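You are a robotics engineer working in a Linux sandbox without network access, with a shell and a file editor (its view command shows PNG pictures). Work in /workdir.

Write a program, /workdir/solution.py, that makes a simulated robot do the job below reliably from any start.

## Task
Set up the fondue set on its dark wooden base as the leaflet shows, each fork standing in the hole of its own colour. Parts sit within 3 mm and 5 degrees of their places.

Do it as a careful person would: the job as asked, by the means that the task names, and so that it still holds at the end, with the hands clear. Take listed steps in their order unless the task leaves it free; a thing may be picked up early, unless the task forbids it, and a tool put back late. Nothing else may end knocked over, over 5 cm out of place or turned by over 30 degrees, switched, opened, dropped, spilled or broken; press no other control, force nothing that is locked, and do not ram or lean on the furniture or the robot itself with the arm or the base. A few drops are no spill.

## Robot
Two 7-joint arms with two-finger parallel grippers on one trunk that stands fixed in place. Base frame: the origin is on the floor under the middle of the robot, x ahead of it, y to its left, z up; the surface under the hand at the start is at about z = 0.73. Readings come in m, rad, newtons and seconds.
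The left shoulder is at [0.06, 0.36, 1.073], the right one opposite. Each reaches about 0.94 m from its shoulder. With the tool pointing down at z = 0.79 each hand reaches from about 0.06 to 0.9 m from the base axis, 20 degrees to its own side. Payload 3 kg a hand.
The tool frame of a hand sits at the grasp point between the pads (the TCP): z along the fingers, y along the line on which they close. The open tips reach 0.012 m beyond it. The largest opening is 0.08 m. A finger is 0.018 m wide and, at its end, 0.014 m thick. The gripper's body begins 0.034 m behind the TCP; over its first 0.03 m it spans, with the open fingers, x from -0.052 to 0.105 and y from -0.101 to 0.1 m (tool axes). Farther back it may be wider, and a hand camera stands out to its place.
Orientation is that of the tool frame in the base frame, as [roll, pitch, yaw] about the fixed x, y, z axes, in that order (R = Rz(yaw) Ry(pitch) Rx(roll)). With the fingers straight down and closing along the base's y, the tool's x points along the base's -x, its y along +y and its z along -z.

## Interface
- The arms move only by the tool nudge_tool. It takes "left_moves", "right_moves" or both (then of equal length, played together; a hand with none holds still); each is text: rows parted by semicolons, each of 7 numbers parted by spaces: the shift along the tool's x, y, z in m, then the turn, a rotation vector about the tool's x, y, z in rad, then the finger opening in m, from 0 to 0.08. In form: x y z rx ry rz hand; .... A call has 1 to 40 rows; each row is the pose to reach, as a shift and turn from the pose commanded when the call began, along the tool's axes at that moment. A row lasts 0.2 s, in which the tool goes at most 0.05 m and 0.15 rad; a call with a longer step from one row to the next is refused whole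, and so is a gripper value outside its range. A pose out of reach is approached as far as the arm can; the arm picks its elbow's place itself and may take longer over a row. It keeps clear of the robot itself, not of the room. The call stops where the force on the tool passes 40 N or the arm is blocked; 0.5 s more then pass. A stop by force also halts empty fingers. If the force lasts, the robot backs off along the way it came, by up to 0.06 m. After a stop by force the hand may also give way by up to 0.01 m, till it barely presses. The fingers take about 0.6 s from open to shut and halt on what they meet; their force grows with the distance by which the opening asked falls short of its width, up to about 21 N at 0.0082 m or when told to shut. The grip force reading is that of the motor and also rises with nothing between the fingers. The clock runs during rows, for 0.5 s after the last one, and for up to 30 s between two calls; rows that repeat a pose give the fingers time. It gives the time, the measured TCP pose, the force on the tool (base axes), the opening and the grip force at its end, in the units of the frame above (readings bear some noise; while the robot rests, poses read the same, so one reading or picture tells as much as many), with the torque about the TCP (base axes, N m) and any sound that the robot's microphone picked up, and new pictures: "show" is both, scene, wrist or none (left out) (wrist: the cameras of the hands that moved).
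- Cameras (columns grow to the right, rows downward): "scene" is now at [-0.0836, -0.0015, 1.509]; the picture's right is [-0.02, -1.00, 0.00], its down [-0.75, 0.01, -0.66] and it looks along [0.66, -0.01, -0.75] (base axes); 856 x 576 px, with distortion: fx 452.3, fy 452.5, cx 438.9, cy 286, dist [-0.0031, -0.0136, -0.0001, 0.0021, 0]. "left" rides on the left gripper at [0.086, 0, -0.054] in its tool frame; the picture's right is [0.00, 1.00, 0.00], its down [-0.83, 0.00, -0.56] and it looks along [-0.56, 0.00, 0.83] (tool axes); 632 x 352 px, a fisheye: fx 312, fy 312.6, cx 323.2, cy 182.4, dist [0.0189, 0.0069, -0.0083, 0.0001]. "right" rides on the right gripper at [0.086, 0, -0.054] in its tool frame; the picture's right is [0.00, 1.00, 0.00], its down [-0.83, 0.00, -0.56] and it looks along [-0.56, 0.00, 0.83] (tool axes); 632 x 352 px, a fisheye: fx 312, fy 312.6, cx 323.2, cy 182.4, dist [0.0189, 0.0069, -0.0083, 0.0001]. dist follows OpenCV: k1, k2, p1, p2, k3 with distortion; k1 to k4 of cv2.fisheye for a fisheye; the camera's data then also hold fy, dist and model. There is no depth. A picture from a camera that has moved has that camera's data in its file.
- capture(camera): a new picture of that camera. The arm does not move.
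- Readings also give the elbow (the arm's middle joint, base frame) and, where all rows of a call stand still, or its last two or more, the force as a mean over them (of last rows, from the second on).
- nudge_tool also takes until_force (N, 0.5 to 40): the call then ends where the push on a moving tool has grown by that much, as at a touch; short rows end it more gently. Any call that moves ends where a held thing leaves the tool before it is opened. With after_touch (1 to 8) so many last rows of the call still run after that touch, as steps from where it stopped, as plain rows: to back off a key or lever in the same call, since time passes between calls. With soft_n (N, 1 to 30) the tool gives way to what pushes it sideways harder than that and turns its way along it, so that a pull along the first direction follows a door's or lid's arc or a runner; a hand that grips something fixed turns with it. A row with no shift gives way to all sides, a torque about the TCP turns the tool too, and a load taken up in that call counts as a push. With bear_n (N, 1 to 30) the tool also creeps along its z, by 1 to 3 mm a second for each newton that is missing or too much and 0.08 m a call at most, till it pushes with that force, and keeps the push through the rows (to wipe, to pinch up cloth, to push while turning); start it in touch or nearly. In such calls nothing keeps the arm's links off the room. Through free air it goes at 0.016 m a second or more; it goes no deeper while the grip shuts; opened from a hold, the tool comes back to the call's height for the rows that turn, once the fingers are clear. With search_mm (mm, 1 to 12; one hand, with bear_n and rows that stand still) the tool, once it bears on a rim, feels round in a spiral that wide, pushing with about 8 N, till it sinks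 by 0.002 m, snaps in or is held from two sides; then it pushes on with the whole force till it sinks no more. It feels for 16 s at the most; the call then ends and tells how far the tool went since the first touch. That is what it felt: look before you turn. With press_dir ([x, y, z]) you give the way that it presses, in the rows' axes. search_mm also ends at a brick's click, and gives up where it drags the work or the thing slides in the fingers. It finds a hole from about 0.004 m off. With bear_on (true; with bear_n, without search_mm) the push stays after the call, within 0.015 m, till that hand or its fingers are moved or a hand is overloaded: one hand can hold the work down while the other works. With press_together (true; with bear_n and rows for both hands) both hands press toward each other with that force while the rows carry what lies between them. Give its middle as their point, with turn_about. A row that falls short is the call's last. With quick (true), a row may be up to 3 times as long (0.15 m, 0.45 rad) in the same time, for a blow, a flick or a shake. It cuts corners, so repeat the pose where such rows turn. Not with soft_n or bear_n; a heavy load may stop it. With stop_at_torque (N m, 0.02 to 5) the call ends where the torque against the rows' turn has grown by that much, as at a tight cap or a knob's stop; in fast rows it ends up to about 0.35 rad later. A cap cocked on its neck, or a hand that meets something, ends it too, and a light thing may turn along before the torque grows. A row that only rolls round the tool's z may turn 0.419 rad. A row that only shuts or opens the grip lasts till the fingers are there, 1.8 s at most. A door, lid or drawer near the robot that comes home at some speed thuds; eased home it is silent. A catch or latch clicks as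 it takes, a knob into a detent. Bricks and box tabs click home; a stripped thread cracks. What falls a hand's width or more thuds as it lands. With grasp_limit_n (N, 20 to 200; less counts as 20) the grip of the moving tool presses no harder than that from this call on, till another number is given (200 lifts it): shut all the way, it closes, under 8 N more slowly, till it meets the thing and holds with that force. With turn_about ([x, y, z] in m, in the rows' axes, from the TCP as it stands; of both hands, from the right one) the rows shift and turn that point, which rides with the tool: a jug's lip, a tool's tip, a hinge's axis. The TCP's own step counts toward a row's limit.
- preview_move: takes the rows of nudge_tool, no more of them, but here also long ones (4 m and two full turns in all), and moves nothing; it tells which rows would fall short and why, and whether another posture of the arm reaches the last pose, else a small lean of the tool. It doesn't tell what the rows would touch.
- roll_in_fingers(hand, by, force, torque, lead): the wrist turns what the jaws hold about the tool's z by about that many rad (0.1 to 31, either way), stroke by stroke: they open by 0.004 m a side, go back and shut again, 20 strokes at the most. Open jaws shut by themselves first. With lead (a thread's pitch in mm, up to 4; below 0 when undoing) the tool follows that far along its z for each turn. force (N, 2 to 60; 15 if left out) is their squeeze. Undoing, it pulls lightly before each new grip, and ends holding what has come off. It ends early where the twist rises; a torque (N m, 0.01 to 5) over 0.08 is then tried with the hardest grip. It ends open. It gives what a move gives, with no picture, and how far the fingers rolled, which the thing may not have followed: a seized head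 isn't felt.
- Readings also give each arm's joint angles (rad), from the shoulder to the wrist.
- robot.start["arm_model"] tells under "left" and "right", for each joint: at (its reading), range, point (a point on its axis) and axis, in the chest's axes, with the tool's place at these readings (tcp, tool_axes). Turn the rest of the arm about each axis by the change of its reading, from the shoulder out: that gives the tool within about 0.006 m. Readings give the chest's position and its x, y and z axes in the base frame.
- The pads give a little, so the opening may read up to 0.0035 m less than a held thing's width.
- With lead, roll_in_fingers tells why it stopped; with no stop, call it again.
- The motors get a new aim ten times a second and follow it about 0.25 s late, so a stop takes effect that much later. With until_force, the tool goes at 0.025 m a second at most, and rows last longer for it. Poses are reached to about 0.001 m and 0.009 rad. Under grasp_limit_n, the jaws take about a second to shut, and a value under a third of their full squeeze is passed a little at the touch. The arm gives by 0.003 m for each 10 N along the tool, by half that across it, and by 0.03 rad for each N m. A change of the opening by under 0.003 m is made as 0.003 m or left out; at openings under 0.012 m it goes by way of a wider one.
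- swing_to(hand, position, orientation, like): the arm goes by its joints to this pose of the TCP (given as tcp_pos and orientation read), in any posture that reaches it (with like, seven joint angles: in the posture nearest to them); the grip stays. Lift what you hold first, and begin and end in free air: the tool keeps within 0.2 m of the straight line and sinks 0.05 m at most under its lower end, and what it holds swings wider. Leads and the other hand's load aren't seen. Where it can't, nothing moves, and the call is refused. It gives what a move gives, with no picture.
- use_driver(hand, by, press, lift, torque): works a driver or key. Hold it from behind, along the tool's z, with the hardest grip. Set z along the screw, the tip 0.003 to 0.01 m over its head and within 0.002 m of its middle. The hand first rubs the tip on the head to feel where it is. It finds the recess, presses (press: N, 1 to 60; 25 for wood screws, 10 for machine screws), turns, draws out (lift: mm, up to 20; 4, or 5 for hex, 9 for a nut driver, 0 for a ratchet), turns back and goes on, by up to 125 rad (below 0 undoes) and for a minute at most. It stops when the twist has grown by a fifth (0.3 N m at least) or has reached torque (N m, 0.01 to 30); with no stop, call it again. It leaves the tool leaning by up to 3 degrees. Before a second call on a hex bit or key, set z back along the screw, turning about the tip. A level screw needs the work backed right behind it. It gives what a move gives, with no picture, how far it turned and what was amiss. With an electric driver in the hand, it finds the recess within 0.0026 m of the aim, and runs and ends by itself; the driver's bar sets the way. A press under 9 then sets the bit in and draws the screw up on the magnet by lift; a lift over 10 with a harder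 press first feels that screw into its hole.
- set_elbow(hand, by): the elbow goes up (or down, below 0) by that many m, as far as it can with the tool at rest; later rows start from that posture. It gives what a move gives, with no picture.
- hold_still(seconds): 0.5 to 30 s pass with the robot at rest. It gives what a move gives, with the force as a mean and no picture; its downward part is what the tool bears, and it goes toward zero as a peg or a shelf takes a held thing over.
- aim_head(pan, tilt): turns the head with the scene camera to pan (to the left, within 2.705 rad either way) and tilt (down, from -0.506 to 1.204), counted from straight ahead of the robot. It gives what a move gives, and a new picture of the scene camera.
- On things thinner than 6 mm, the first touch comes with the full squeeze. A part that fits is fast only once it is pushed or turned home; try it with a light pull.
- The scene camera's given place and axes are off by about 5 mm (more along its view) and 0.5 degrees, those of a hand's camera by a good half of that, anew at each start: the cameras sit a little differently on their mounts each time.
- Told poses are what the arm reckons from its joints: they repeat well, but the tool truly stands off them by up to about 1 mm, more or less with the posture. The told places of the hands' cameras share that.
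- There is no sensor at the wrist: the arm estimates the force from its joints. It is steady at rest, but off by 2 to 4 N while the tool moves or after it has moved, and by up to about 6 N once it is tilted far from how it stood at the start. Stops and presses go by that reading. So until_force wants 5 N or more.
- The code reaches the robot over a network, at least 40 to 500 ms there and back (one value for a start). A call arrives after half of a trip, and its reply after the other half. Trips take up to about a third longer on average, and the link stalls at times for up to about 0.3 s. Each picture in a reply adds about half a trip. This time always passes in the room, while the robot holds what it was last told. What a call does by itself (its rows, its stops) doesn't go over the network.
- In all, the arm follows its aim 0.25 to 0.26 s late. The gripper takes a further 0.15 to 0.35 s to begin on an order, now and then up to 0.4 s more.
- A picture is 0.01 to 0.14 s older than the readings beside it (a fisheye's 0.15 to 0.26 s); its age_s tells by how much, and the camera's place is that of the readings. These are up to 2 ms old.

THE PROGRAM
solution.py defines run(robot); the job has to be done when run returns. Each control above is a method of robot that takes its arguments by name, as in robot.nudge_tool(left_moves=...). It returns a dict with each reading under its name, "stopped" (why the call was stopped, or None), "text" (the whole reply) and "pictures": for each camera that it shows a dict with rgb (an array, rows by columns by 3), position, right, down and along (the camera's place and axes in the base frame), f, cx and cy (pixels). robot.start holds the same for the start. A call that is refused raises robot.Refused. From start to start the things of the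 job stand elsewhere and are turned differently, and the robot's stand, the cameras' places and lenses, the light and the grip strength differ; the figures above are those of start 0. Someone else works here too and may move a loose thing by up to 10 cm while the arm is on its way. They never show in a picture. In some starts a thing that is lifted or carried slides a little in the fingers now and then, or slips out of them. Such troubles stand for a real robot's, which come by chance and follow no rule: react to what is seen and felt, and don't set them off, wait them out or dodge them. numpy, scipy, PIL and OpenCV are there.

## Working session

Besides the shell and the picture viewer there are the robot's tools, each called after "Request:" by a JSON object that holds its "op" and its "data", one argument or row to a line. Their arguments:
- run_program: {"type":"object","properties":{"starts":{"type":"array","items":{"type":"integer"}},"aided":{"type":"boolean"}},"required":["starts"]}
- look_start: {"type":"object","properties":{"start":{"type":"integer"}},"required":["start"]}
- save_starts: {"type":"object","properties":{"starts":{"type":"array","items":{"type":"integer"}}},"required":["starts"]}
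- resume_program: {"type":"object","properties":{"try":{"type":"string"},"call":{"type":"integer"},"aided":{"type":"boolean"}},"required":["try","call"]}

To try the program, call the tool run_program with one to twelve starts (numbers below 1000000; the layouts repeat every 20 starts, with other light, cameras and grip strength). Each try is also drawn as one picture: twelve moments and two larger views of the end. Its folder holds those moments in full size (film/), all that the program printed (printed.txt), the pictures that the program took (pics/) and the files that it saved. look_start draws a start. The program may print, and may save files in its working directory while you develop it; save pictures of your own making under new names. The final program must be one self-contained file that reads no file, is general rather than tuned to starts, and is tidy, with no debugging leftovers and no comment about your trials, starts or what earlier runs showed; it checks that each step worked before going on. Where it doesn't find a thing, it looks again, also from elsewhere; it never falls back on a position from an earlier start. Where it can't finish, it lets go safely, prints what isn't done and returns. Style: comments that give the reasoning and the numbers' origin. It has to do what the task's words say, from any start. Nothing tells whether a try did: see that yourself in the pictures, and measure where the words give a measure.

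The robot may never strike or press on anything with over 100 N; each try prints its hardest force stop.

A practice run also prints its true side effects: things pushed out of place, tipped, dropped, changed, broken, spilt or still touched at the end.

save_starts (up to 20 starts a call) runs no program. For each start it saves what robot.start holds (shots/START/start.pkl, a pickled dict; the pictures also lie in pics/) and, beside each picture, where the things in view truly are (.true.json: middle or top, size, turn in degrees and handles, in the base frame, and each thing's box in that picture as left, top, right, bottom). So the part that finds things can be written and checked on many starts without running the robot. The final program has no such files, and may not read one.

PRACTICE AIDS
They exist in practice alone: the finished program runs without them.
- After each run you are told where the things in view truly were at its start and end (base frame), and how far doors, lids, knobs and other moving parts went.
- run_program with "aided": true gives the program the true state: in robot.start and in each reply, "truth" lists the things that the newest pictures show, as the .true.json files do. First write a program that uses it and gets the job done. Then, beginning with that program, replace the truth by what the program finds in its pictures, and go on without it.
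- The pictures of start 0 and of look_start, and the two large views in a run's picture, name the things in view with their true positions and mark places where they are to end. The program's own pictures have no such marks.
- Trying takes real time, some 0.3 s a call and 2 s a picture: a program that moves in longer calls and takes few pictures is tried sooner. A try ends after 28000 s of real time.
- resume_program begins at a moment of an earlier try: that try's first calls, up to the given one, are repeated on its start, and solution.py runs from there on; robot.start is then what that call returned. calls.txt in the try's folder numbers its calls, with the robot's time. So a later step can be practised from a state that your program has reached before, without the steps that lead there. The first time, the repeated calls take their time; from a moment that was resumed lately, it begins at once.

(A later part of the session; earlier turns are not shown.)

```bash
cd /workdir; cat dev/harness.py dev/ed.py dev/lib.py dev/v.py dev/show.sh dev/brief.sh dev/build.sh
```

```text
# ======================= DEV HARNESS (not part of the final program) =======================
import pickle, time, traceback, json, os
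np.set_printoptions(suppress=True, linewidth=220)
_NAMES={'burner cup':Cup,'burner crown':Crown,'stand leg':Leg,'pot ring':Ring,'cheese pot':Pot,'splash collar':Collar,'fondue fork':Fork}
def _mm(v,n=1): return np.round(np.asarray(v,float)*1e3,n)
def _elbow(r,side):
    a=[a for a in _J.arms if a.side==side][0]; R=Rotation.from_euler('xyz',r[side+'_orientation']).as_matrix(); d=np.array(r[side+'_elbow'])-Posture(a,np.array(r[side+'_tcp_pos']),R).elbow
    return 'e%d/%d'%(np.linalg.norm(d)*1e3,d[2]*1e3)
class _Proxy:
    def __init__(s,robot): s.r=robot; s.start=robot.start; s.Refused=robot.Refused; s.n=0; s.log=[]; s.truth=robot.start.get('truth'); s.save(('start',{},robot.start))
    def save(s,c):
        r=dict(c[2]); r['pictures']={k:dict(p,rgb=cv2.imencode('.png',np.asarray(p['rgb']))[1].tobytes()) for k,p in (r.get('pictures') or {}).items()}
        with open('calls_%02d.pkl'%(s.n//60),'ab') as f: pickle.dump((c[0],c[1],r),f)
    def __getattr__(s,name):
        def call(**k):
            s.n+=1; r=getattr(s.r,name)(**k); s.save((name,k,r))
            if r.get('truth'): s.truth=r['truth']
            s.last=r
            side='left' if 'left_moves' in k else 'right' if 'right_moves' in k else None
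            if side:
                o={a:b for a,b in k.items() if 'moves' not in a and a!='press_dir'}
                extra=r['text'] if (r['stopped'] and 'as much as was asked' not in r['stopped']) or 'search_mm' in k or 'out of reach' in r['text'] or 'hear' in r['text'] or 'sound' in r['text'] else ''
                print('   #%d t%.0f %s rows %d %s -> p %s F %s w %.1f %s %s'%(s.n,r['clock'],side[0].upper(),k[side+'_moves'].count(';')+1,o,_mm(r[side+'_tcp_pos']),np.round(r[side+'_contact_force'],1),r[side+'_gripper_width']*1e3,('TOUCH ' if r['stopped'] else '')+_elbow(r,side),extra[:420].replace('\n',' | ')),flush=True)
            else: print('   #%d %s %s'%(s.n,name,k),flush=True)
            return r
        return call
_P=None;_J=None;_V=[]
def _kind_of(outline): return getattr(outline,'__self__',None)
_search=search
_Q=[None];_MUTE=[False]
def _log(fit,v,k,guess,tag=''):
    name=k.name if k else 'base'; g=guess.at(np.zeros(6)); t=''
    if k and _P.truth:
        c=fit.pose(k.middle); T=[u for u in _P.truth if _NAMES.get(u['name']) is type(k)]
        if T: u=min(T,key=lambda u:np.linalg.norm(c-u['centre'])); t='| vs truth %s tilt %.1f yaw %.1f'%(_mm(c-u['centre']),u['tilt'],u['yaw'])
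    if k and k.period: a,b=k.marks_found(v,fit.pose); tag+=' marks %.2f/%d'%(a/max(b,1),b)
    if k and not k.shows(v,fit): tag+=' NOSHOW'
    print('      fit[%d] %s sup %.2f view %.2f p %s d %s tilt %.1f yaw %.1f%s %s'%(len(_V),name,fit.support,fit.in_view,_mm(fit.pose.p),_mm(fit.pose.p-g.p),np.degrees(fit.pose.tilt),np.degrees(fit.pose.yaw),tag,t),flush=True)
    _V.append(0); pickle.dump(dict(call=_P.n,name=name,tint=getattr(k,'tint',None),askew=getattr(k,'askew',False),held=k is not None and k.pose is None,gR=k.gripped.R if k and k.gripped else None,support=fit.support,pose=(fit.pose.p,fit.pose.R),guess=(g.p,g.R),sigma=guess.sigma,frame=(guess.frame.p,guess.frame.R),cam=(v.pose.p,v.pose.R),screens=[(p.p,p.R,so.tubes,so.boxes) for p,so in v.screens]),_FF); _FF.flush()
def search(views,outline,guess):
    fit=_search(views,outline,guess); v=views[0]; k=_kind_of(outline)
    if v.fisheye and (k or outline is base_marks):
        if _Q[0] is not None: _Q[0].append((fit,v,k,guess))
        else: _log(fit,v,k,guess)
    return fit
_fr=fit_round
def fit_round(view,part,pose,*a):
    old,_Q[0]=_Q[0],[]
    try: fit=_fr(view,part,pose,*a)
    finally: _Q[0]=old
    if view.fisheye and old is None: _log(fit,view,part,Guess(pose,np.ones(6)))
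    return fit
_sh=Job.see_held
def _see(s,arm,view,part,**k):
    _Q[0]=q=[]; old=part.in_hand
    try: _sh(s,arm,view,part,**k)
    finally: _Q[0]=None
    pose=arm.pose@part.in_hand; b=max(q,key=lambda f:f[0].merit)[0]
    _log(rate(view,part.outline,pose),view,part,Guess(arm.pose@old,np.ones(6)),' %s tcp %s best %.2f %s'%('kept' if part.in_hand is old else 'held',_mm(part.in_hand.inv().p),b.support,_mm(b.pose.p-pose.p)))
Job.see_held=_see
_plan=Job.plan
def _show(pl,tag): print('   %s %s %s score %.2f merit %.2f lean %.0f%s grip %s target %s'%(tag,pl.part.name,pl.arm.side,pl.score,pl.merit,np.degrees(np.arccos(-pl.tool.axis[2])),' HANDOVER' if pl.to_hand_over else ' LAY' if pl.sideways else '',_mm((pl.source.inv()@pl.tool).p,0),_mm((_J.table.base.inv()@pl.target).p,0)))
def _pl(s,*a,**k): pl=_plan(s,*a,**k); _show(pl,'plan'); return pl
Job.plan=_pl
_grasp=Job.grasp
def _gr(s,pl): _show(pl,'GRASP'); _grasp(s,pl)
Job.grasp=_gr
_find=Table.find
def _fi(s,view,part,*a):
    _Q[0]=[]; t=time.process_time(); _MUTE[0]=True
    try: ok=_find(s,view,part,*a)
    finally: _Q[0]=None; _MUTE[0]=False
    print('   find %s %s %.0fs'%(part.name,ok,time.process_time()-t))
    if ok:
        v=view.behind(s.screens(part)); g=Guess(s.base@part.pose,np.full(6,1e-5)); _log(refine([v],part.outline,g,reaches=(1.5,)),v,part,g,' FOUND')
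    return ok
Table.find=_fi
_ff=fit_rod
def fit_rod(view,part,pose,sg):
    old,_Q[0]=_Q[0],[]
    try: fit=_ff(view,part,pose,sg)
    finally: _Q[0]=old
    if old is None: _log(fit,view,part,Guess(pose,np.ones(6)),' loose')
    return fit
# ---- practice drops: OPTS['drop'] maps a part's name to the shares of its carries at which the fingers open
_COUNT={}
_follow=Arm.follow
_insert=Job.insert
_DROP=[None]
def _ins(s,arm,part,target):
    q=OPTS.get('drop',{}).get(part.name,[]); n=_COUNT.get(part.name,0)
    if not part.fallen and not getattr(part,'tried_drop',0):
        part.tried_drop=1
        _COUNT[part.name]=n+1
        if n<len(q) and q[n] is not None: _DROP[0]=q[n]
    _insert(s,arm,part,target)
def _fo(arm,route):
    if _DROP[0] is None or arm.opening: return _follow(arm,route)
    share,_DROP[0]=_DROP[0],None; k=max(int(share*len(route)),1); arm.run(route[:k]); w=arm.width
    arm.opening=min(w+.014,.08); arm.run(straight([arm.pose,route[min(k+1,len(route)-1)]],.012)+[route[min(k+1,len(route)-1)]]*2); arm.set_opening(0.0)
    print('PRACTICE DROP'); raise Trouble('practice drop')
Job.insert=_ins; Arm.follow=_fo
_lay=Job.lay_out_steps
def _l(s):
    _lay(s)
    if OPTS.get('only'): s.steps=[p for i,p in enumerate(s.steps) if i in OPTS['only']]
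Job.lay_out_steps=_l
def _pz(p): return None if p is None else (p.p,p.R)
def _zp(p): return None if p is None else Pose(*p)
_carry=Job.carry
def _ca(s,part):
    T=s.table; ix=T.parts.index
    pickle.dump(dict(base=_pz(T.base),leaflet=_pz(T.leaflet),clutter=T.clutter,head=_pz(s.head_error),arms=[(_pz(a.mount_error),a.opening) for a in s.arms],steps=[ix(p) for p in s.steps],
        parts=[dict(kind=type(p).__name__,pose=_pz(p.pose),seat=_pz(p.seat),tint=getattr(p,'tint',None),allowed=p.allowed,lost=p.lost,fallen=p.fallen,askew=p.askew,rests=[ix(q) for q in p.rests_on]) for p in T.parts]),open('state_%03d.pkl'%_P.n,'wb'))
    _carry(s,part)
Job.carry=_ca
def _restore(s,path):
    d=pickle.load(open(path,'rb')); T=s.table=Table(_zp(d['base']),Pose()); T.leaflet=_zp(d['leaflet']); T.clutter=d['clutter']; s.head_error=_zp(d['head'])
    for a,(m,o) in zip(s.arms,d['arms']): a.mount_error=_zp(m); a.opening=o
    T.parts=[globals()[q['kind']](_zp(q['pose'])) for q in d['parts']]
    for p,q in zip(T.parts,d['parts']): p.seat=_zp(q['seat']); p.tint=q['tint']; p.allowed=q['allowed']; p.lost=q['lost']; p.fallen=q['fallen']; p.askew=q.get('askew',False); p.rests_on=[T.parts[i] for i in q['rests']]
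    s.steps=[T.parts[i] for i in d['steps']]
if OPTS.get('state'):
    def _w(s):
        _restore(s,OPTS['state'])
        for p in s.steps[:OPTS.get('upto',14)]:
            try: s.assemble([p])
            except Trouble as t: print('GAVE UP',t)
    Job.work=_w
elif OPTS.get('goon'):
    _asm=Job.assemble
    def _a(s,steps):
        if steps is not s.steps: return _asm(s,steps)
        for p in steps:
            try: _asm(s,[p])
            except Trouble as t: print('GAVE UP',t)
    Job.assemble=_a
elif OPTS.get('only'):
    def _w(s):
        s.survey(); s.lay_out_steps(); s.assemble(s.steps)
    Job.work=_w
def _trace(name):
    f=getattr(Job,name)
    def g(s,*a,**k):
        print('%s %s'%(name.upper(),' '.join(x.name for x in a if isinstance(x,Part))),flush=True); r=f(s,*a,**k)
        if name in('carry',):
            p=[x for x in a if isinstance(x,Part)][0]
            if p.pose is not None and p.seat is not None: o=p.seat.inv()@p.pose; print('   => %s off %s tilt %.1f yaw %.1f misfit %s'%(p.name,_mm(o(p.middle)-p.middle),np.degrees(o.tilt),np.degrees(o.yaw),round(p.misfit,2)))
        return r
    setattr(Job,name,g)
for _n in('survey','seek','assign_forks','hand_over','insert','carry','review','stand'):
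    if hasattr(Job,_n): _trace(_n)
_init=Job.__init__
def _i(s,r):
    global _J; _J=s; _init(s,r)
Job.__init__=_i
_cal=Arm.calibrate
def _c(s): _cal(s); print('   calib',s.side,'%.2f'%s.mount_support,_mm(s.mount_error.p),np.round(rotvec(s.mount_error.R),4))
Arm.calibrate=_c
_T=[]
def _ti(s,*a): Exception.__init__(s,*a); _T.append('#%d %s'%(_P.n,'SLIP' if 'left the tool' in str(a[0])[:90] else str(a[0])[:48]))
Trouble.__init__=_ti
_run=run
def run(robot):
    global _P,_FF
    import sys; out=sys.stdout; sys.stdout=open('log.txt','w')
    _P=_Proxy(robot); _FF=open('fits.pkl','wb'); t=time.time(); tb=''
    try: _run(_P)
    except Exception: tb=traceback.format_exc(); print(tb)
    print('END calls %d real %.0f s cpu %.0f s'%(_P.n,time.time()-t,time.process_time()))
    sys.stdout.close(); sys.stdout=out
    print(tb[-700:],'TROUBLES',', '.join(_T),'misfits',' '.join('%s%.1f'%(p.name[:2],p.misfit) for p in _J.steps),[l for l in open('log.txt') if l.startswith('Not done')])
def sub(path,a,b,count=1):
    s=open(path).read(); assert a in s,(path,a[:60]); open(path,'w').write(s.replace(a,b,count))
def cut(path,a,b,new):
    s=open(path).read(); i=s.index(a); j=s.index(b,i) if b else len(s); open(path,'w').write(s[:i]+new+s[j:])
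C,S,K,T,M,J=['/workdir/src/%s.py'%n for n in ('10_core','20_space','30_kit','40_table','50_moves','60_job')]
import pickle,sys,glob,json,time
from PIL import Image,ImageDraw
for f in sorted(glob.glob('/workdir/src/*.py')): exec(compile(open(f).read(),f,'exec'))
CUP,CROWN,LEG,RING,POT,COLLAR,FORK=Cup(),Crown(),Leg(),Ring(),Pot(),Collar(),Fork()
np.set_printoptions(suppress=True,linewidth=200)
def mm(v,n=1): return np.round(np.asarray(v)*1e3,n)
def matched(v,outline,pose,reach=2):
    e,n,_=edges_in_sight(v,outline,pose); P=v.project(pose(e.points)); f,w=match_edges(v,P,n,e.contrast,reach); return e,P,n,f,w
def overlay(v,items,size=600,pad=12,box=None):
    M=[matched(v,o,p) for o,p in items]; U=np.concatenate([m[1] for m in M]) if M else []
    if box is None:
        lo,hi=(U.min(0)-pad,U.max(0)+pad) if len(U) else (np.zeros(2),np.array(v.rgb.shape[1::-1])); c=(lo+hi)/2; h=(hi-lo).max()/2; box=[int(c[0]-h),int(c[1]-h),int(c[0]-h)+int(2*h),int(c[1]-h)+int(2*h)]
    k=size/(box[2]-box[0]); im=Image.fromarray(v.rgb.astype(np.uint8)).crop(box).resize((size,int(k*(box[3]-box[1]))),Image.BICUBIC); D=ImageDraw.Draw(im)
    r=1.3 if k>1.5 else .6
    for e,P,n,f,w in M:
        for u,o in zip(P,(w>0.3)&(np.abs(np.sum((f-P)*n,1))<1)): x,y=(u+.5-box[:2])*k; D.ellipse((x-r,y-r,x+r,y+r),fill=(0,255,0) if o else (255,0,255))
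    return im.rotate(180) if v.fisheye else im
def sheet(ims,cols,out='/tmp/a.png',tags=None):
    w=max(i.width for i in ims);h=max(i.height for i in ims); W=Image.new('RGB',(w*cols,h*-(-len(ims)//cols)))
    for k,i in enumerate(ims):
        if tags: ImageDraw.Draw(i).text((3,3),str(tags[k]),fill=(255,255,0))
        W.paste(i,((k%cols)*w,(k//cols)*h))
    W.save(out)
class FakeRobot:
    def __init__(s,start): s.start=start; s.Refused=KeyError
def start_of(n): return pickle.load(open(f'/workdir/shots/{n}/start.pkl','rb'))
def truth_of(n):
    T=[]
    for c in ['scene','left','right']:
        for t in json.load(open(f'/workdir/shots/{n}/pics/000_{c}.true.json'))['things']:
            if not any(u['name']==t['name'] and u['centre']==t['centre'] for u in T): T.append(t)
    return T
NAMES={'burner cup':CUP,'burner crown':CROWN,'stand leg':LEG,'pot ring':RING,'cheese pot':POT,'splash collar':COLLAR,'fondue fork':FORK}
def piece_fit(obs,kind,fixed=()):
    """obs: (view,pose). Joint fit of a radial and axial offset per outline piece, poses free."""
    rows=[];n=len(kind.edges(Z)); J=[];r=[];W=[];cnt=np.zeros(n)
    for oi,(v,pose) in enumerate(obs):
        eye=pose.inv()(v.pose.p)
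        for pi,pc in enumerate(kind.edges(eye)):
            pc=pc.only(~kind.hides(pc.points,eye)); e,P,nn,f,w=matched(v,lambda _:pc,pose,3)
            if not len(P): continue
            d=np.sum((f-P)*nn,1); j=np.zeros((len(P),2*n+6*len(obs))); s=lambda q:np.sum((v.project(q)-P)*nn,1)/1e-5
            j[:,2*pi]=s(pose(e.points+1e-5*unit(e.outward*[1,1,0]))); j[:,2*pi+1]=s(pose(e.points+1e-5*Z))
            for a in range(6): j[:,2*n+6*oi+a]=s(pose.stepped(1e-5*np.eye(6)[a])(e.points))
            J.append(j);r.append(d);W.append(w);cnt[pi]+=len(d); rows+= [pi]*len(d)
    J=np.concatenate(J);r=np.concatenate(r);W=np.concatenate(W);rows=np.array(rows); x=np.zeros(J.shape[1])
    sg=np.r_[np.full(2*n,.002),np.tile([.003,.003,.003,.05,.05,.05],len(obs))]; sg[list(fixed)]=1e-6
    for sc in (2,1.5,1,.7,.5,.5):
        w=W/(1+((r-J@x)/sc)**2)**2; x=np.linalg.solve(J.T@(w[:,None]*J)+np.diag(sg**-2.),J.T@(w*r))
    for pi in range(n): m=rows==pi; print('   piece',pi,'out %+.2f z %+.2f'%tuple(x[2*pi:2*pi+2]*1e3),'n',m.sum(),'sup %.2f'%np.mean(W[m]*(np.abs(r-J@x)[m]<1)),'mad %.2f'%np.median(np.abs(r-J@x)[m]))
def true_base(n):
    T=truth_of(n%20)+truth_of(n%20+20); b=[t for t in T if t['name']=='pot ring'][0]
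    return upright([*b['centre'][:2],0.739],np.radians(b['yaw']))@Pose([0.33,0.018,0])
def true_things(n):
    T=[]
    for t in truth_of(n%20)+truth_of(n%20+20):
        if not any(u['name']==t['name'] and np.linalg.norm(np.subtract(u['centre'],t['centre']))<.01 for u in T): T.append(t)
    return T
def calls_of(run):
    out=[]
    for n in sorted(glob.glob(f'/workdir/runs/{run}/calls_*.pkl')):
        f=open(n,'rb')
        while True:
            try: out.append(pickle.load(f))
            except EOFError: break
    for c in out:
        for p in c[2]['pictures'].values(): p['rgb']=cv2.imdecode(np.frombuffer(p['rgb'],np.uint8),-1)
    return out
def fits_of(run):
    out=[];f=open(glob.glob(f'/workdir/runs/{run}/fits.pkl')[0],'rb')
    while True:
        try: out.append(pickle.load(f))
        except EOFError: return out
def pose_of(r,s): return Pose(r[s+'_tcp_pos'],Rotation.from_euler('xyz',r[s+'_orientation']).as_matrix())
def view_of(C,f):
    r=C[f['call']][2]; cam=Pose(*f['cam']); pic=min((p for k,p in r['pictures'].items()),key=lambda p:np.linalg.norm(p['position']-cam.p)); v=View(pic); v.pose=cam
    v.screens=[(Pose(p,R),Solid(t,b)) for p,R,t,b in f['screens']]; return v
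KINDS={k.name:k for k in NAMES.values()}
def part_of(f):
    k=type(KINDS[f['name']])()
    if f.get('tint') is not None: k.tint=f['tint']
    k.askew=f.get('askew',False); k.pose=None if f.get('held') else Pose(); k.gripped=Pose(R=f.get('gR'))
    return k
def outline_of(f): return base_marks if f['name']=='base' else part_of(f).outline
def guess_of(f): return Guess(Pose(*f['guess']),f['sigma'],Pose(*f['frame']))
import sys
exec(open('/workdir/dev/lib.py').read())
run=sys.argv[1]; idx=eval(sys.argv[2]); C=calls_of(run); F=fits_of(run)
ims=[]
for i in idx:
    f=F[i]; v=view_of(C,f); ims.append(overlay(v,[(outline_of(f),Pose(*f['pose']))],size=int(sys.argv[3]) if len(sys.argv)>3 else 632,box=[0,0,632,352] if len(sys.argv)<=4 else None))
sheet(ims,int(sys.argv[4]) if len(sys.argv)>4 else 2,tags=idx)
#!/bin/bash
# show.sh RUN FROM TO [width]: log between call numbers, without base fits
awk -v a=$2 -v b=$3 '/^   #[0-9]+/{n=substr($1,2)+0} n>=a && n<=b' /workdir/runs/$1/log.txt | grep -v "^      fit.* base sup 0.[6789]\|base sup 1.00" | grep -v "^ *$" | sed "s/'until_force': /uf/; s/'show': 'wrist'/pic/; s/  */ /g" | cut -c1-${4:-175}
#!/bin/bash
# brief.sh RUN FROM TO: decisions only
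awk -v a=$2 -v b=$3 '/^   #[0-9]+/{n=substr($1,2)+0} n>=a && n<=b {if ($0 ~ /^   #/) {if ($0 ~ /TOUCH|reach/) print} else print "#" n, $0}' /workdir/runs/$1/log.txt | grep -v "fit.* base sup\|REVIEW\|^#[0-9]* *$" | sed "s/'until_force': /uf/; s/'show': 'wrist'/pic/; s/  */ /g; s/ d \[[^]]*\]//; s/ best .* marks/ marks/; s/ merit [-0-9.]*//; s/ clock:.*//; s/vs truth//; s/fork //" | cut -c1-${4:-150}
#!/bin/bash
# build.sh [final] : concatenates src (+ harness unless final) into solution.py
cd /workdir; cat src/*.py > solution.py; [ "$1" = final ] || cat dev/opts.py dev/harness.py >> solution.py
python -m py_compile solution.py && wc -l solution.py
```

```bash
cd /workdir; cp -r src src_ctx9; dev/brief.sh 019_start115 495 660 140 | head -120
```

```text
#495 find False 10s
#495 fork: the was not found
#495 CARRY fork
#495 SEEK fork
#499 find True 7s
#499 fit[303] sup 0.59 view 1.00 p [490.6 -50.1 762.4] tilt 90.0 yaw 67.9 FOUND marks 0.92/32 |  [ 0.5 -5.5 9.3] tilt 84.0 yaw -114.0
#500 fit[304] sup 0.75 view 0.81 p [492.9 -36.7 741.6] tilt 83.2 yaw 62.8 loose marks 0.60/32 |  [-1.1 0.8 0.1] tilt 84.0 yaw -114.0
#500 fit[305] sup 0.56 view 1.00 p [503.3 -64.3 761.3] tilt 89.6 yaw 71.5 loose marks 0.75/32 |  [ 15.3 -14. 9. ] tilt 84.0 yaw -114.0
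#500 plan right score 0.33 lean 15 HANDOVER grip [ 0. 10. 55.] target [-44. 208. 295.]
#501 fit[306] sup 0.70 view 0.91 p [489.2 -38.9 753. ] tilt 87.9 yaw 64.6 loose marks 0.57/32 |  [-3.4 0.2 3.5] tilt 84.0 yaw -114.0
#501 fit[307] sup 0.55 view 0.91 p [480.3 -38.9 778.3] tilt 95.1 yaw 65.6 loose marks 0.58/32 |  [-11.7 2.1 16.6] tilt 84.0 yaw -114.0
#501 plan right score 1.00 lean 30 HANDOVER grip [ 7. 4. 55.] target [-44. 208. 295.]
#502 fit[308] sup 0.48 view 0.79 p [488. -30.3 786.7] tilt 104.4 yaw 60.7 loose marks 0.54/12 NOSHOW |  [-9.7 5.5 9.7] tilt 84.0 yaw -114.0
#502 fit[309] sup 0.46 view 0.74 p [491.4 -34. 762.3] tilt 90.0 yaw 62.3 loose marks 0.50/4 NOSHOW |  [-2.7 1.8 9.3] tilt 84.0 yaw -114.0
#502 find False 9s
#502 SEEK fork
#503 find True 7s
#503 fit[310] sup 0.63 view 1.00 p [490.2 -49.7 762.4] tilt 90.0 yaw 67.8 FOUND marks 0.84/32 |  [-0. -5.4 9.4] tilt 84.0 yaw -114.0
#504 fit[311] sup 0.76 view 0.80 p [492.5 -36.4 741.4] tilt 83.2 yaw 62.8 loose marks 0.54/32 |  [-1.6 1.1 -0.1] tilt 84.0 yaw -114.0
#504 fit[312] sup 0.57 view 1.00 p [503.3 -64.8 761.5] tilt 89.7 yaw 71.2 loose marks 0.80/32 |  [ 15.2 -15. 8.9] tilt 84.0 yaw -114.0
#504 plan right score 0.33 lean 15 HANDOVER grip [ 0. 10. 55.] target [-44. 208. 295.]
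#505 fit[313] sup 0.69 view 0.91 p [489.2 -38.9 753.2] tilt 87.9 yaw 64.6 loose marks 0.57/32 |  [-3.4 0.1 3.9] tilt 84.0 yaw -114.0
#505 fit[314] sup 0.53 view 0.94 p [480.7 -38.9 778.1] tilt 94.9 yaw 65.5 loose marks 0.62/32 NOSHOW |  [-11.4 2. 16.8] tilt 84.0 yaw -114.0
#505 find False 7s
#505 SEEK fork
#506 find True 8s
#506 fit[315] sup 0.66 view 1.00 p [492.7 -50.2 762.1] tilt 90.0 yaw 67.9 FOUND marks 0.87/32 |  [ 2.5 -5.8 9.1] tilt 84.0 yaw -114.0
#507 fit[316] sup 0.71 view 0.81 p [493. -37.1 741.3] tilt 83.1 yaw 62.7 loose marks 0.67/32 |  [-1.2 0.3 -0. ] tilt 84.0 yaw -114.0
#507 fit[317] sup 0.57 view 1.00 p [503.8 -65. 761.4] tilt 89.7 yaw 70.7 loose marks 0.74/32 |  [ 15.4 -16. 8.9] tilt 84.0 yaw -114.0
#507 plan right score 0.33 lean 15 HANDOVER grip [ 0. 10. 55.] target [-44. 208. 295.]
#508 GRASP right score 0.33 lean 15 HANDOVER grip [ 0. 10. 55.] target [-44. 208. 295.]
 #509 t2476 R rows 19 {uf8} -> p [557.4 -82.1 770.2] F [ 0.3 -1.1 -0.7] w 17.6 TOUCH e5/0 
#513 fit[318] sup 0.64 view 0.96 p [492.8 -40.5 753.8] tilt 87.4 yaw 64.5 loose marks 0.64/32 |  [ 0.1 -1.6 5.2] tilt 84.0 yaw -114.0
#513 fit[319] sup 0.50 view 0.95 p [480.4 -38.7 778.7] tilt 95.0 yaw 65.5 loose marks 0.66/32 NOSHOW |  [-11.7 2.2 17.2] tilt 84.0 yaw -114.
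#513 find False 8s
#513 fork: the fingers closed on 0.0 mm, not on the fork
#513 GAVE UP the did not get to its place
#513 CARRY fork
#513 plan left score 1.00 lean 8 grip [ 0. 0. 175.] target [127. -50. 10.]
#515 fit[320] sup 0.99 view 0.76 p [575.5 135.7 739.3] tilt 0.1 yaw 89.8 marks 1.00/48 |  [0.3 0.9 0.3] tilt 0.0 yaw 90.0
#515 plan left score 1.00 lean 8 grip [ -0. -0. 175.] target [127. -50. 10.]
#515 GRASP left score 1.00 lean 8 grip [ -0. -0. 175.] target [127. -50. 10.]
#518 fit[321] sup 0.98 view 1.00 p [575.3 135.5 804.6] tilt 0.8 yaw 89.8 held tcp [ -0.1 -1.1 175.4] marks 0.98/52 |  [-0.9 1.1 0.6] tilt 0.
#518 INSERT fork
#521 PRACTICE DROP
#523 fit[322] sup 0.80 view 1.00 p [679.1 105.3 745.6] tilt 1.2 yaw 90.0 loose marks 0.91/32 |  [-0. 0.4 6.6] tilt 1.0 yaw 90.0
#523 fit[323] sup 0.81 view 0.90 p [680.7 105.7 739.8] tilt 1.2 yaw 90.0 loose marks 0.94/32 |  [1.3 0.6 0.7] tilt 1.0 yaw 90.0
#523 fork: practice drop
#523 CARRY fork
#523 plan left score 1.00 lean 15 grip [ 0. 0. 175.] target [127. -50. 10.]
#524 fit[324] sup 0.99 view 0.92 p [679.2 106.2 739.7] tilt 1.2 yaw 90.0 loose marks 1.00/32 |  [0.2 1.1 0.6] tilt 1.0 yaw 90.0
#524 fit[325] sup 0.99 view 0.92 p [679.2 106.2 739.6] tilt 1.2 yaw 90.0 loose marks 1.00/32 |  [0.3 1.1 0.5] tilt 1.0 yaw 90.0
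#524 plan left score 1.00 lean 15 grip [ 0. -0. 175.] target [127. -50. 10.]
#524 GRASP left score 1.00 lean 15 grip [ 0. -0. 175.] target [127. -50. 10.]
#527 fit[326] sup 0.91 view 1.00 p [678.6 106.3 804.7] tilt 1.2 yaw -90.1 held tcp [ 0.1 2. 174.3] marks 0.93/32 |  [-1.2 1.1 0.7] tilt 1.0 
#527 INSERT fork
#528 fit[327] sup 0.87 view 1.00 p [778.8 82.7 816.3] tilt 2.5 yaw -180.0 held tcp [ 0.1 -0.3 172.2] marks 1.00/32 |  [-0.1 4.4 2.2] tilt 1.
#529 fit[329] sup 0.72 view 1.00 p [776.7 78.1 792.9] tilt 0.1 yaw 179.6 kept tcp [ 0.1 -0.3 172.2] marks 0.94/32 |  [0.6 3.3 2.9] tilt 2.0 
#530 fit[331] sup 0.75 view 1.00 p [776.5 78.4 788.1] tilt 0.1 yaw 179.6 kept tcp [ 0.1 -0.3 172.2] marks 0.94/32 |  [-0.5 3.6 2.1] tilt 2.0
 #531 t2555 L rows 32 {uf6} -> p [776.6 78.6 958. ] F [-0.2 -1.8 0.5] w 7.9 TOUCH e72/-16 
#532 fit[333] sup 0.80 view 1.00 p [776.1 72.6 814.3] tilt 2.9 yaw 179.6 held tcp [ -0. 2.2 174.2] marks 0.94/32 |  [-0. 2.6 0.2] tilt 2.0 y
#533 fit[335] sup 0.75 view 1.00 p [776.5 78.3 792.7] tilt 0.1 yaw 179.9 kept tcp [ -0. 2.2 174.2] marks 1.00/32 |  [-0.3 2.3 0.7] tilt 1.0 
#534 fit[337] sup 0.79 view 1.00 p [776.6 78.4 788. ] tilt 0.1 yaw 180.0 kept tcp [ -0. 2.2 174.2] marks 1.00/32 |  [-0.2 2.4 -0. ] tilt 1.0
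 #535 t2572 L rows 32 {uf6} -> p [777. 75.5 923.2] F [-0.3 -1.7 2.3] w 7.9 TOUCH e69/-15 
#538 fit[340] sup 0.57 view 0.70 p [776.3 78.7 748.9] tilt 0.3 yaw 179.9 marks 0.53/32 |  [-0.1 1.7 -0.1] tilt 0.0 yaw 0.0
#538 => off [ 0.1 -0.1 0. ] tilt 0.3 yaw 90.0 misfit 18.0
#538 CARRY fork
#538 plan left score 1.00 lean 15 grip [ 0. 0. 175.] target [127. -50. 10.]
#539 fit[342] sup 0.85 view 0.70 p [777.2 78.3 749.1] tilt 0.2 yaw 179.8 marks 0.72/32 |  [0.1 1.6 0.1] tilt 0.0 yaw 0.0
#539 plan left score 1.00 lean 15 grip [ -0. -0. 175.] target [127. -50. 10.]
#539 GRASP left score 1.00 lean 15 grip [ -0. -0. 175.] target [127. -50. 10.]
#542 fit[343] sup 0.95 view 0.99 p [777.4 79. 815.2] tilt 1.1 yaw 179.8 held tcp [ -3.2 0.2 174.3] marks 0.93/31 |  [-1.4 1.4 1.2] tilt 0.0 
#542 INSERT fork
#543 fit[344] sup 0.73 view 0.99 p [778.4 77.7 813.7] tilt 0.3 yaw 89.8 kept tcp [ -3.2 0.2 174.3] marks 1.00/31 |  [0.1 3. 0.7] tilt 1.0 ya
#544 fit[346] sup 0.72 view 0.99 p [775.9 78.9 793.3] tilt 0.3 yaw 89.8 kept tcp [ -3.2 0.2 174.3] marks 0.97/31 |  [-0.4 3.2 0.3] tilt 1.0 
#545 fit[348] sup 0.79 view 0.99 p [776.9 78.8 787.2] tilt 0.3 yaw 89.8 kept tcp [ -3.2 0.2 174.3] marks 0.97/31 |  [-0.4 3.1 0.2] tilt 1.0 
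 #546 t2610 L rows 31 {uf6} -> p [776.3 75.6 923.4] F [-1.3 -1.3 0.6] w 2.5 TOUCH e68/-15 
#549 fit[351] sup 0.71 view 0.74 p [776.3 78.7 748.8] tilt 0.3 yaw 89.9 marks 0.91/46 |  [-0.1 1.8 -0.2] tilt 0.0 yaw -90.0
#549 => off [ 0.3 -0.3 0. ] tilt 0.4 yaw 0.0 misfit 0.15
#549 CARRY fork
#549 plan left score 0.63 lean 8 grip [ 0. 0. 175.] target [127. -0. 10.]
#550 fit[352] sup 0.95 view 0.76 p [575.4 261.3 738.7] tilt 0.2 yaw 89.9 marks 1.00/48 |  [ 0.4 0.5 -0.3] tilt 0.0 yaw 90.0
#550 plan left score 0.64 lean 0 grip [ -0. 0. 175.] target [127. -0. 10.]
#550 GRASP left score 0.64 lean 0 grip [ -0. 0. 175.] target [127. -0. 10.]
#553 fit[353] sup 1.00 view 1.00 p [575.2 260.6 804.7] tilt 0.6 yaw 89.9 held tcp [ -0.1 -1.3 174.5] marks 1.00/52 |  [0.5 1.3 0.7] tilt 0.0
#553 INSERT fork
#556 PRACTICE DROP
#558 fit[354] sup 0.20 view 0.84 p [600.1 230. 738.7] tilt 0.1 yaw 90.0 loose marks 0.04/32 NOSHOW |  [25.2 10.8 -0.3] tilt 0.0 yaw 90.0
#558 find True 13s
#558 fit[355] sup 0.81 view 0.98 p [692.3 299.8 742.7] tilt 74.3 yaw -88.1 FOUND marks 0.86/30 |  [1. 0.5 0. ] tilt 75.0 yaw 95.0
#558 fork: practice drop
#559 fit[357] sup 0.80 view 0.72 p [776.2 78.2 748.8] tilt 0.2 yaw 89.9 marks 0.96/38 |  [-0.5 1. -0.2] tilt 0.0 yaw -90.0
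#559 CARRY fork
#559 plan left score 1.00 lean 31 HANDOVER grip [ 0. 10. 25.] target [132. 207. 273.]
#560 fit[358] sup 0.77 view 0.94 p [691.9 299. 742.2] tilt 75.0 yaw -89.1 loose marks 0.92/26 |  [ 0.2 2.1 -1.7] tilt 75.0 yaw 95.0
#560 fit[359] sup 0.79 view 0.94 p [691.9 299.1 742. ] tilt 75.1 yaw -89.4 loose marks 0.92/26 |  [ 0.2 2.1 -2.1] tilt 75.0 yaw 95.0
#560 plan left score 1.00 lean 47 HANDOVER grip [-3. 11. 55.] target [142. 207. 296.]
#561 fit[360] sup 0.79 view 0.57 p [693.5 299.6 743.7] tilt 75.1 yaw -88.7 loose marks 0.52/21 |  [ 1.8 1.2 -0.4] tilt 75.0 yaw 95.0
#561 fit[361] sup 0.85 view 0.57 p [693.6 299.8 744.4] tilt 75.1 yaw -88.5 loose marks 0.52/21 |  [1.8 1.3 0.3] tilt 75.0 yaw 95.0
#561 plan left score 1.00 lean 31 HANDOVER grip [-1. 10. 25.] target [132. 207. 273.]
#562 fit[362] sup 0.92 view 0.87 p [692.8 299.3 739.3] tilt 72.3 yaw -88.7 loose marks 0.76/20 |  [ 2.4 1.4 -0.2] tilt 75.0 yaw 95.0
#562 fit[363] sup 0.83 view 0.87 p [691.8 299.4 742.3] tilt 74.7 yaw -88.6 loose marks 0.65/20 |  [ 0.2 1.2 -1.1] tilt 75.0 yaw 95.0
#562 plan left score 1.00 lean 30 HANDOVER grip [ 0. 10. 25.] target [132. 207. 273.]
#562 GRASP left score 1.00 lean 30 HANDOVER grip [ 0. 10. 25.] target [132. 207. 273.]
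#565 fit[364] sup 0.88 view 0.52 p [692.9 299.3 808.4] tilt 73.3 yaw -88.7 held tcp [ 0.1 4.3 24.1] marks 1.00/6 |  [2. 1. 2.4] tilt 75.0 ya
#565 HAND_OVER 
#566 fit[365] sup 0.84 view 0.52 p [ 519.9 84. 1011.6] tilt 60.0 yaw -0.0 kept tcp [ 0.1 4.3 24.1] marks 0.92/6 |  [-0.3 3. 2.2] tilt 61.0 y
#567 fit[366] sup 0.82 view 0.82 p [ 519.2 80.2 1012. ] tilt 60.7 yaw -0.2 loose marks 0.85/32 |  [-1.4 -1.4 1.5] tilt 61.0 yaw -173.0
#568 fit[367] sup 0.92 view 0.82 p [ 519.4 79.1 1011.1] tilt 59.8 yaw -0.3 loose marks 1.00/32 |  [-1.7 -1.7 1.9] tilt 61.0 yaw -173.0
#568 GRASP right score 0.54 lean 47 grip [ -0. -0. 175.] target [127. 0. 10.]
#573 fit[368] sup 0.70 view 1.00 p [ 518.5 78.7 1076.3] tilt 60.1 yaw 165.6 held tcp [ -0.8 -1.1 174.6] marks 0.59/32 |  [-2.6 -2.3 1.7] til
#573 INSERT fork
#576 fit[369] sup 0.88 view 1.00 p [727.2 77.7 812.7] tilt 1.0 yaw -44.4 held tcp [ -0.9 0.9 174.6] marks 0.95/32 |  [-0.1 -3.4 1.7] tilt 2.
#577 fit[371] sup 0.67 view 1.00 p [726.9 78.3 792.9] tilt 0.2 yaw -44.0 kept tcp [ -0.9 0.9 174.6] marks 0.91/32 |  [ 0.1 -3.9 1.9] tilt 2.
#578 fit[373] sup 0.66 view 1.00 p [727.1 78.3 788. ] tilt 0.1 yaw -44.0 kept tcp [ -0.9 0.9 174.6] marks 0.97/32 |  [ 0.3 -3.9 2. ] tilt 2.
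 #579 t2736 R rows 32 {uf6} -> p [728.6 79. 925.7] F [ 0.6 -0.2 -0.4] w 7.7 TOUCH e5/0 
#582 fit[376] sup 0.77 view 0.65 p [726.4 76.7 749.1] tilt 0.3 yaw -44.2 marks 0.78/32 |  [-0.3 -0.7 0.1] tilt 0.0 yaw -15.0
#582 => off [-1.3 0.4 -0.1] tilt 0.3 yaw -134.0 misfit 9.19
#582 CARRY fork
#582 plan left score 1.00 lean 0 grip [ 0. 0. 175.] target [127. 0. 10.]
```

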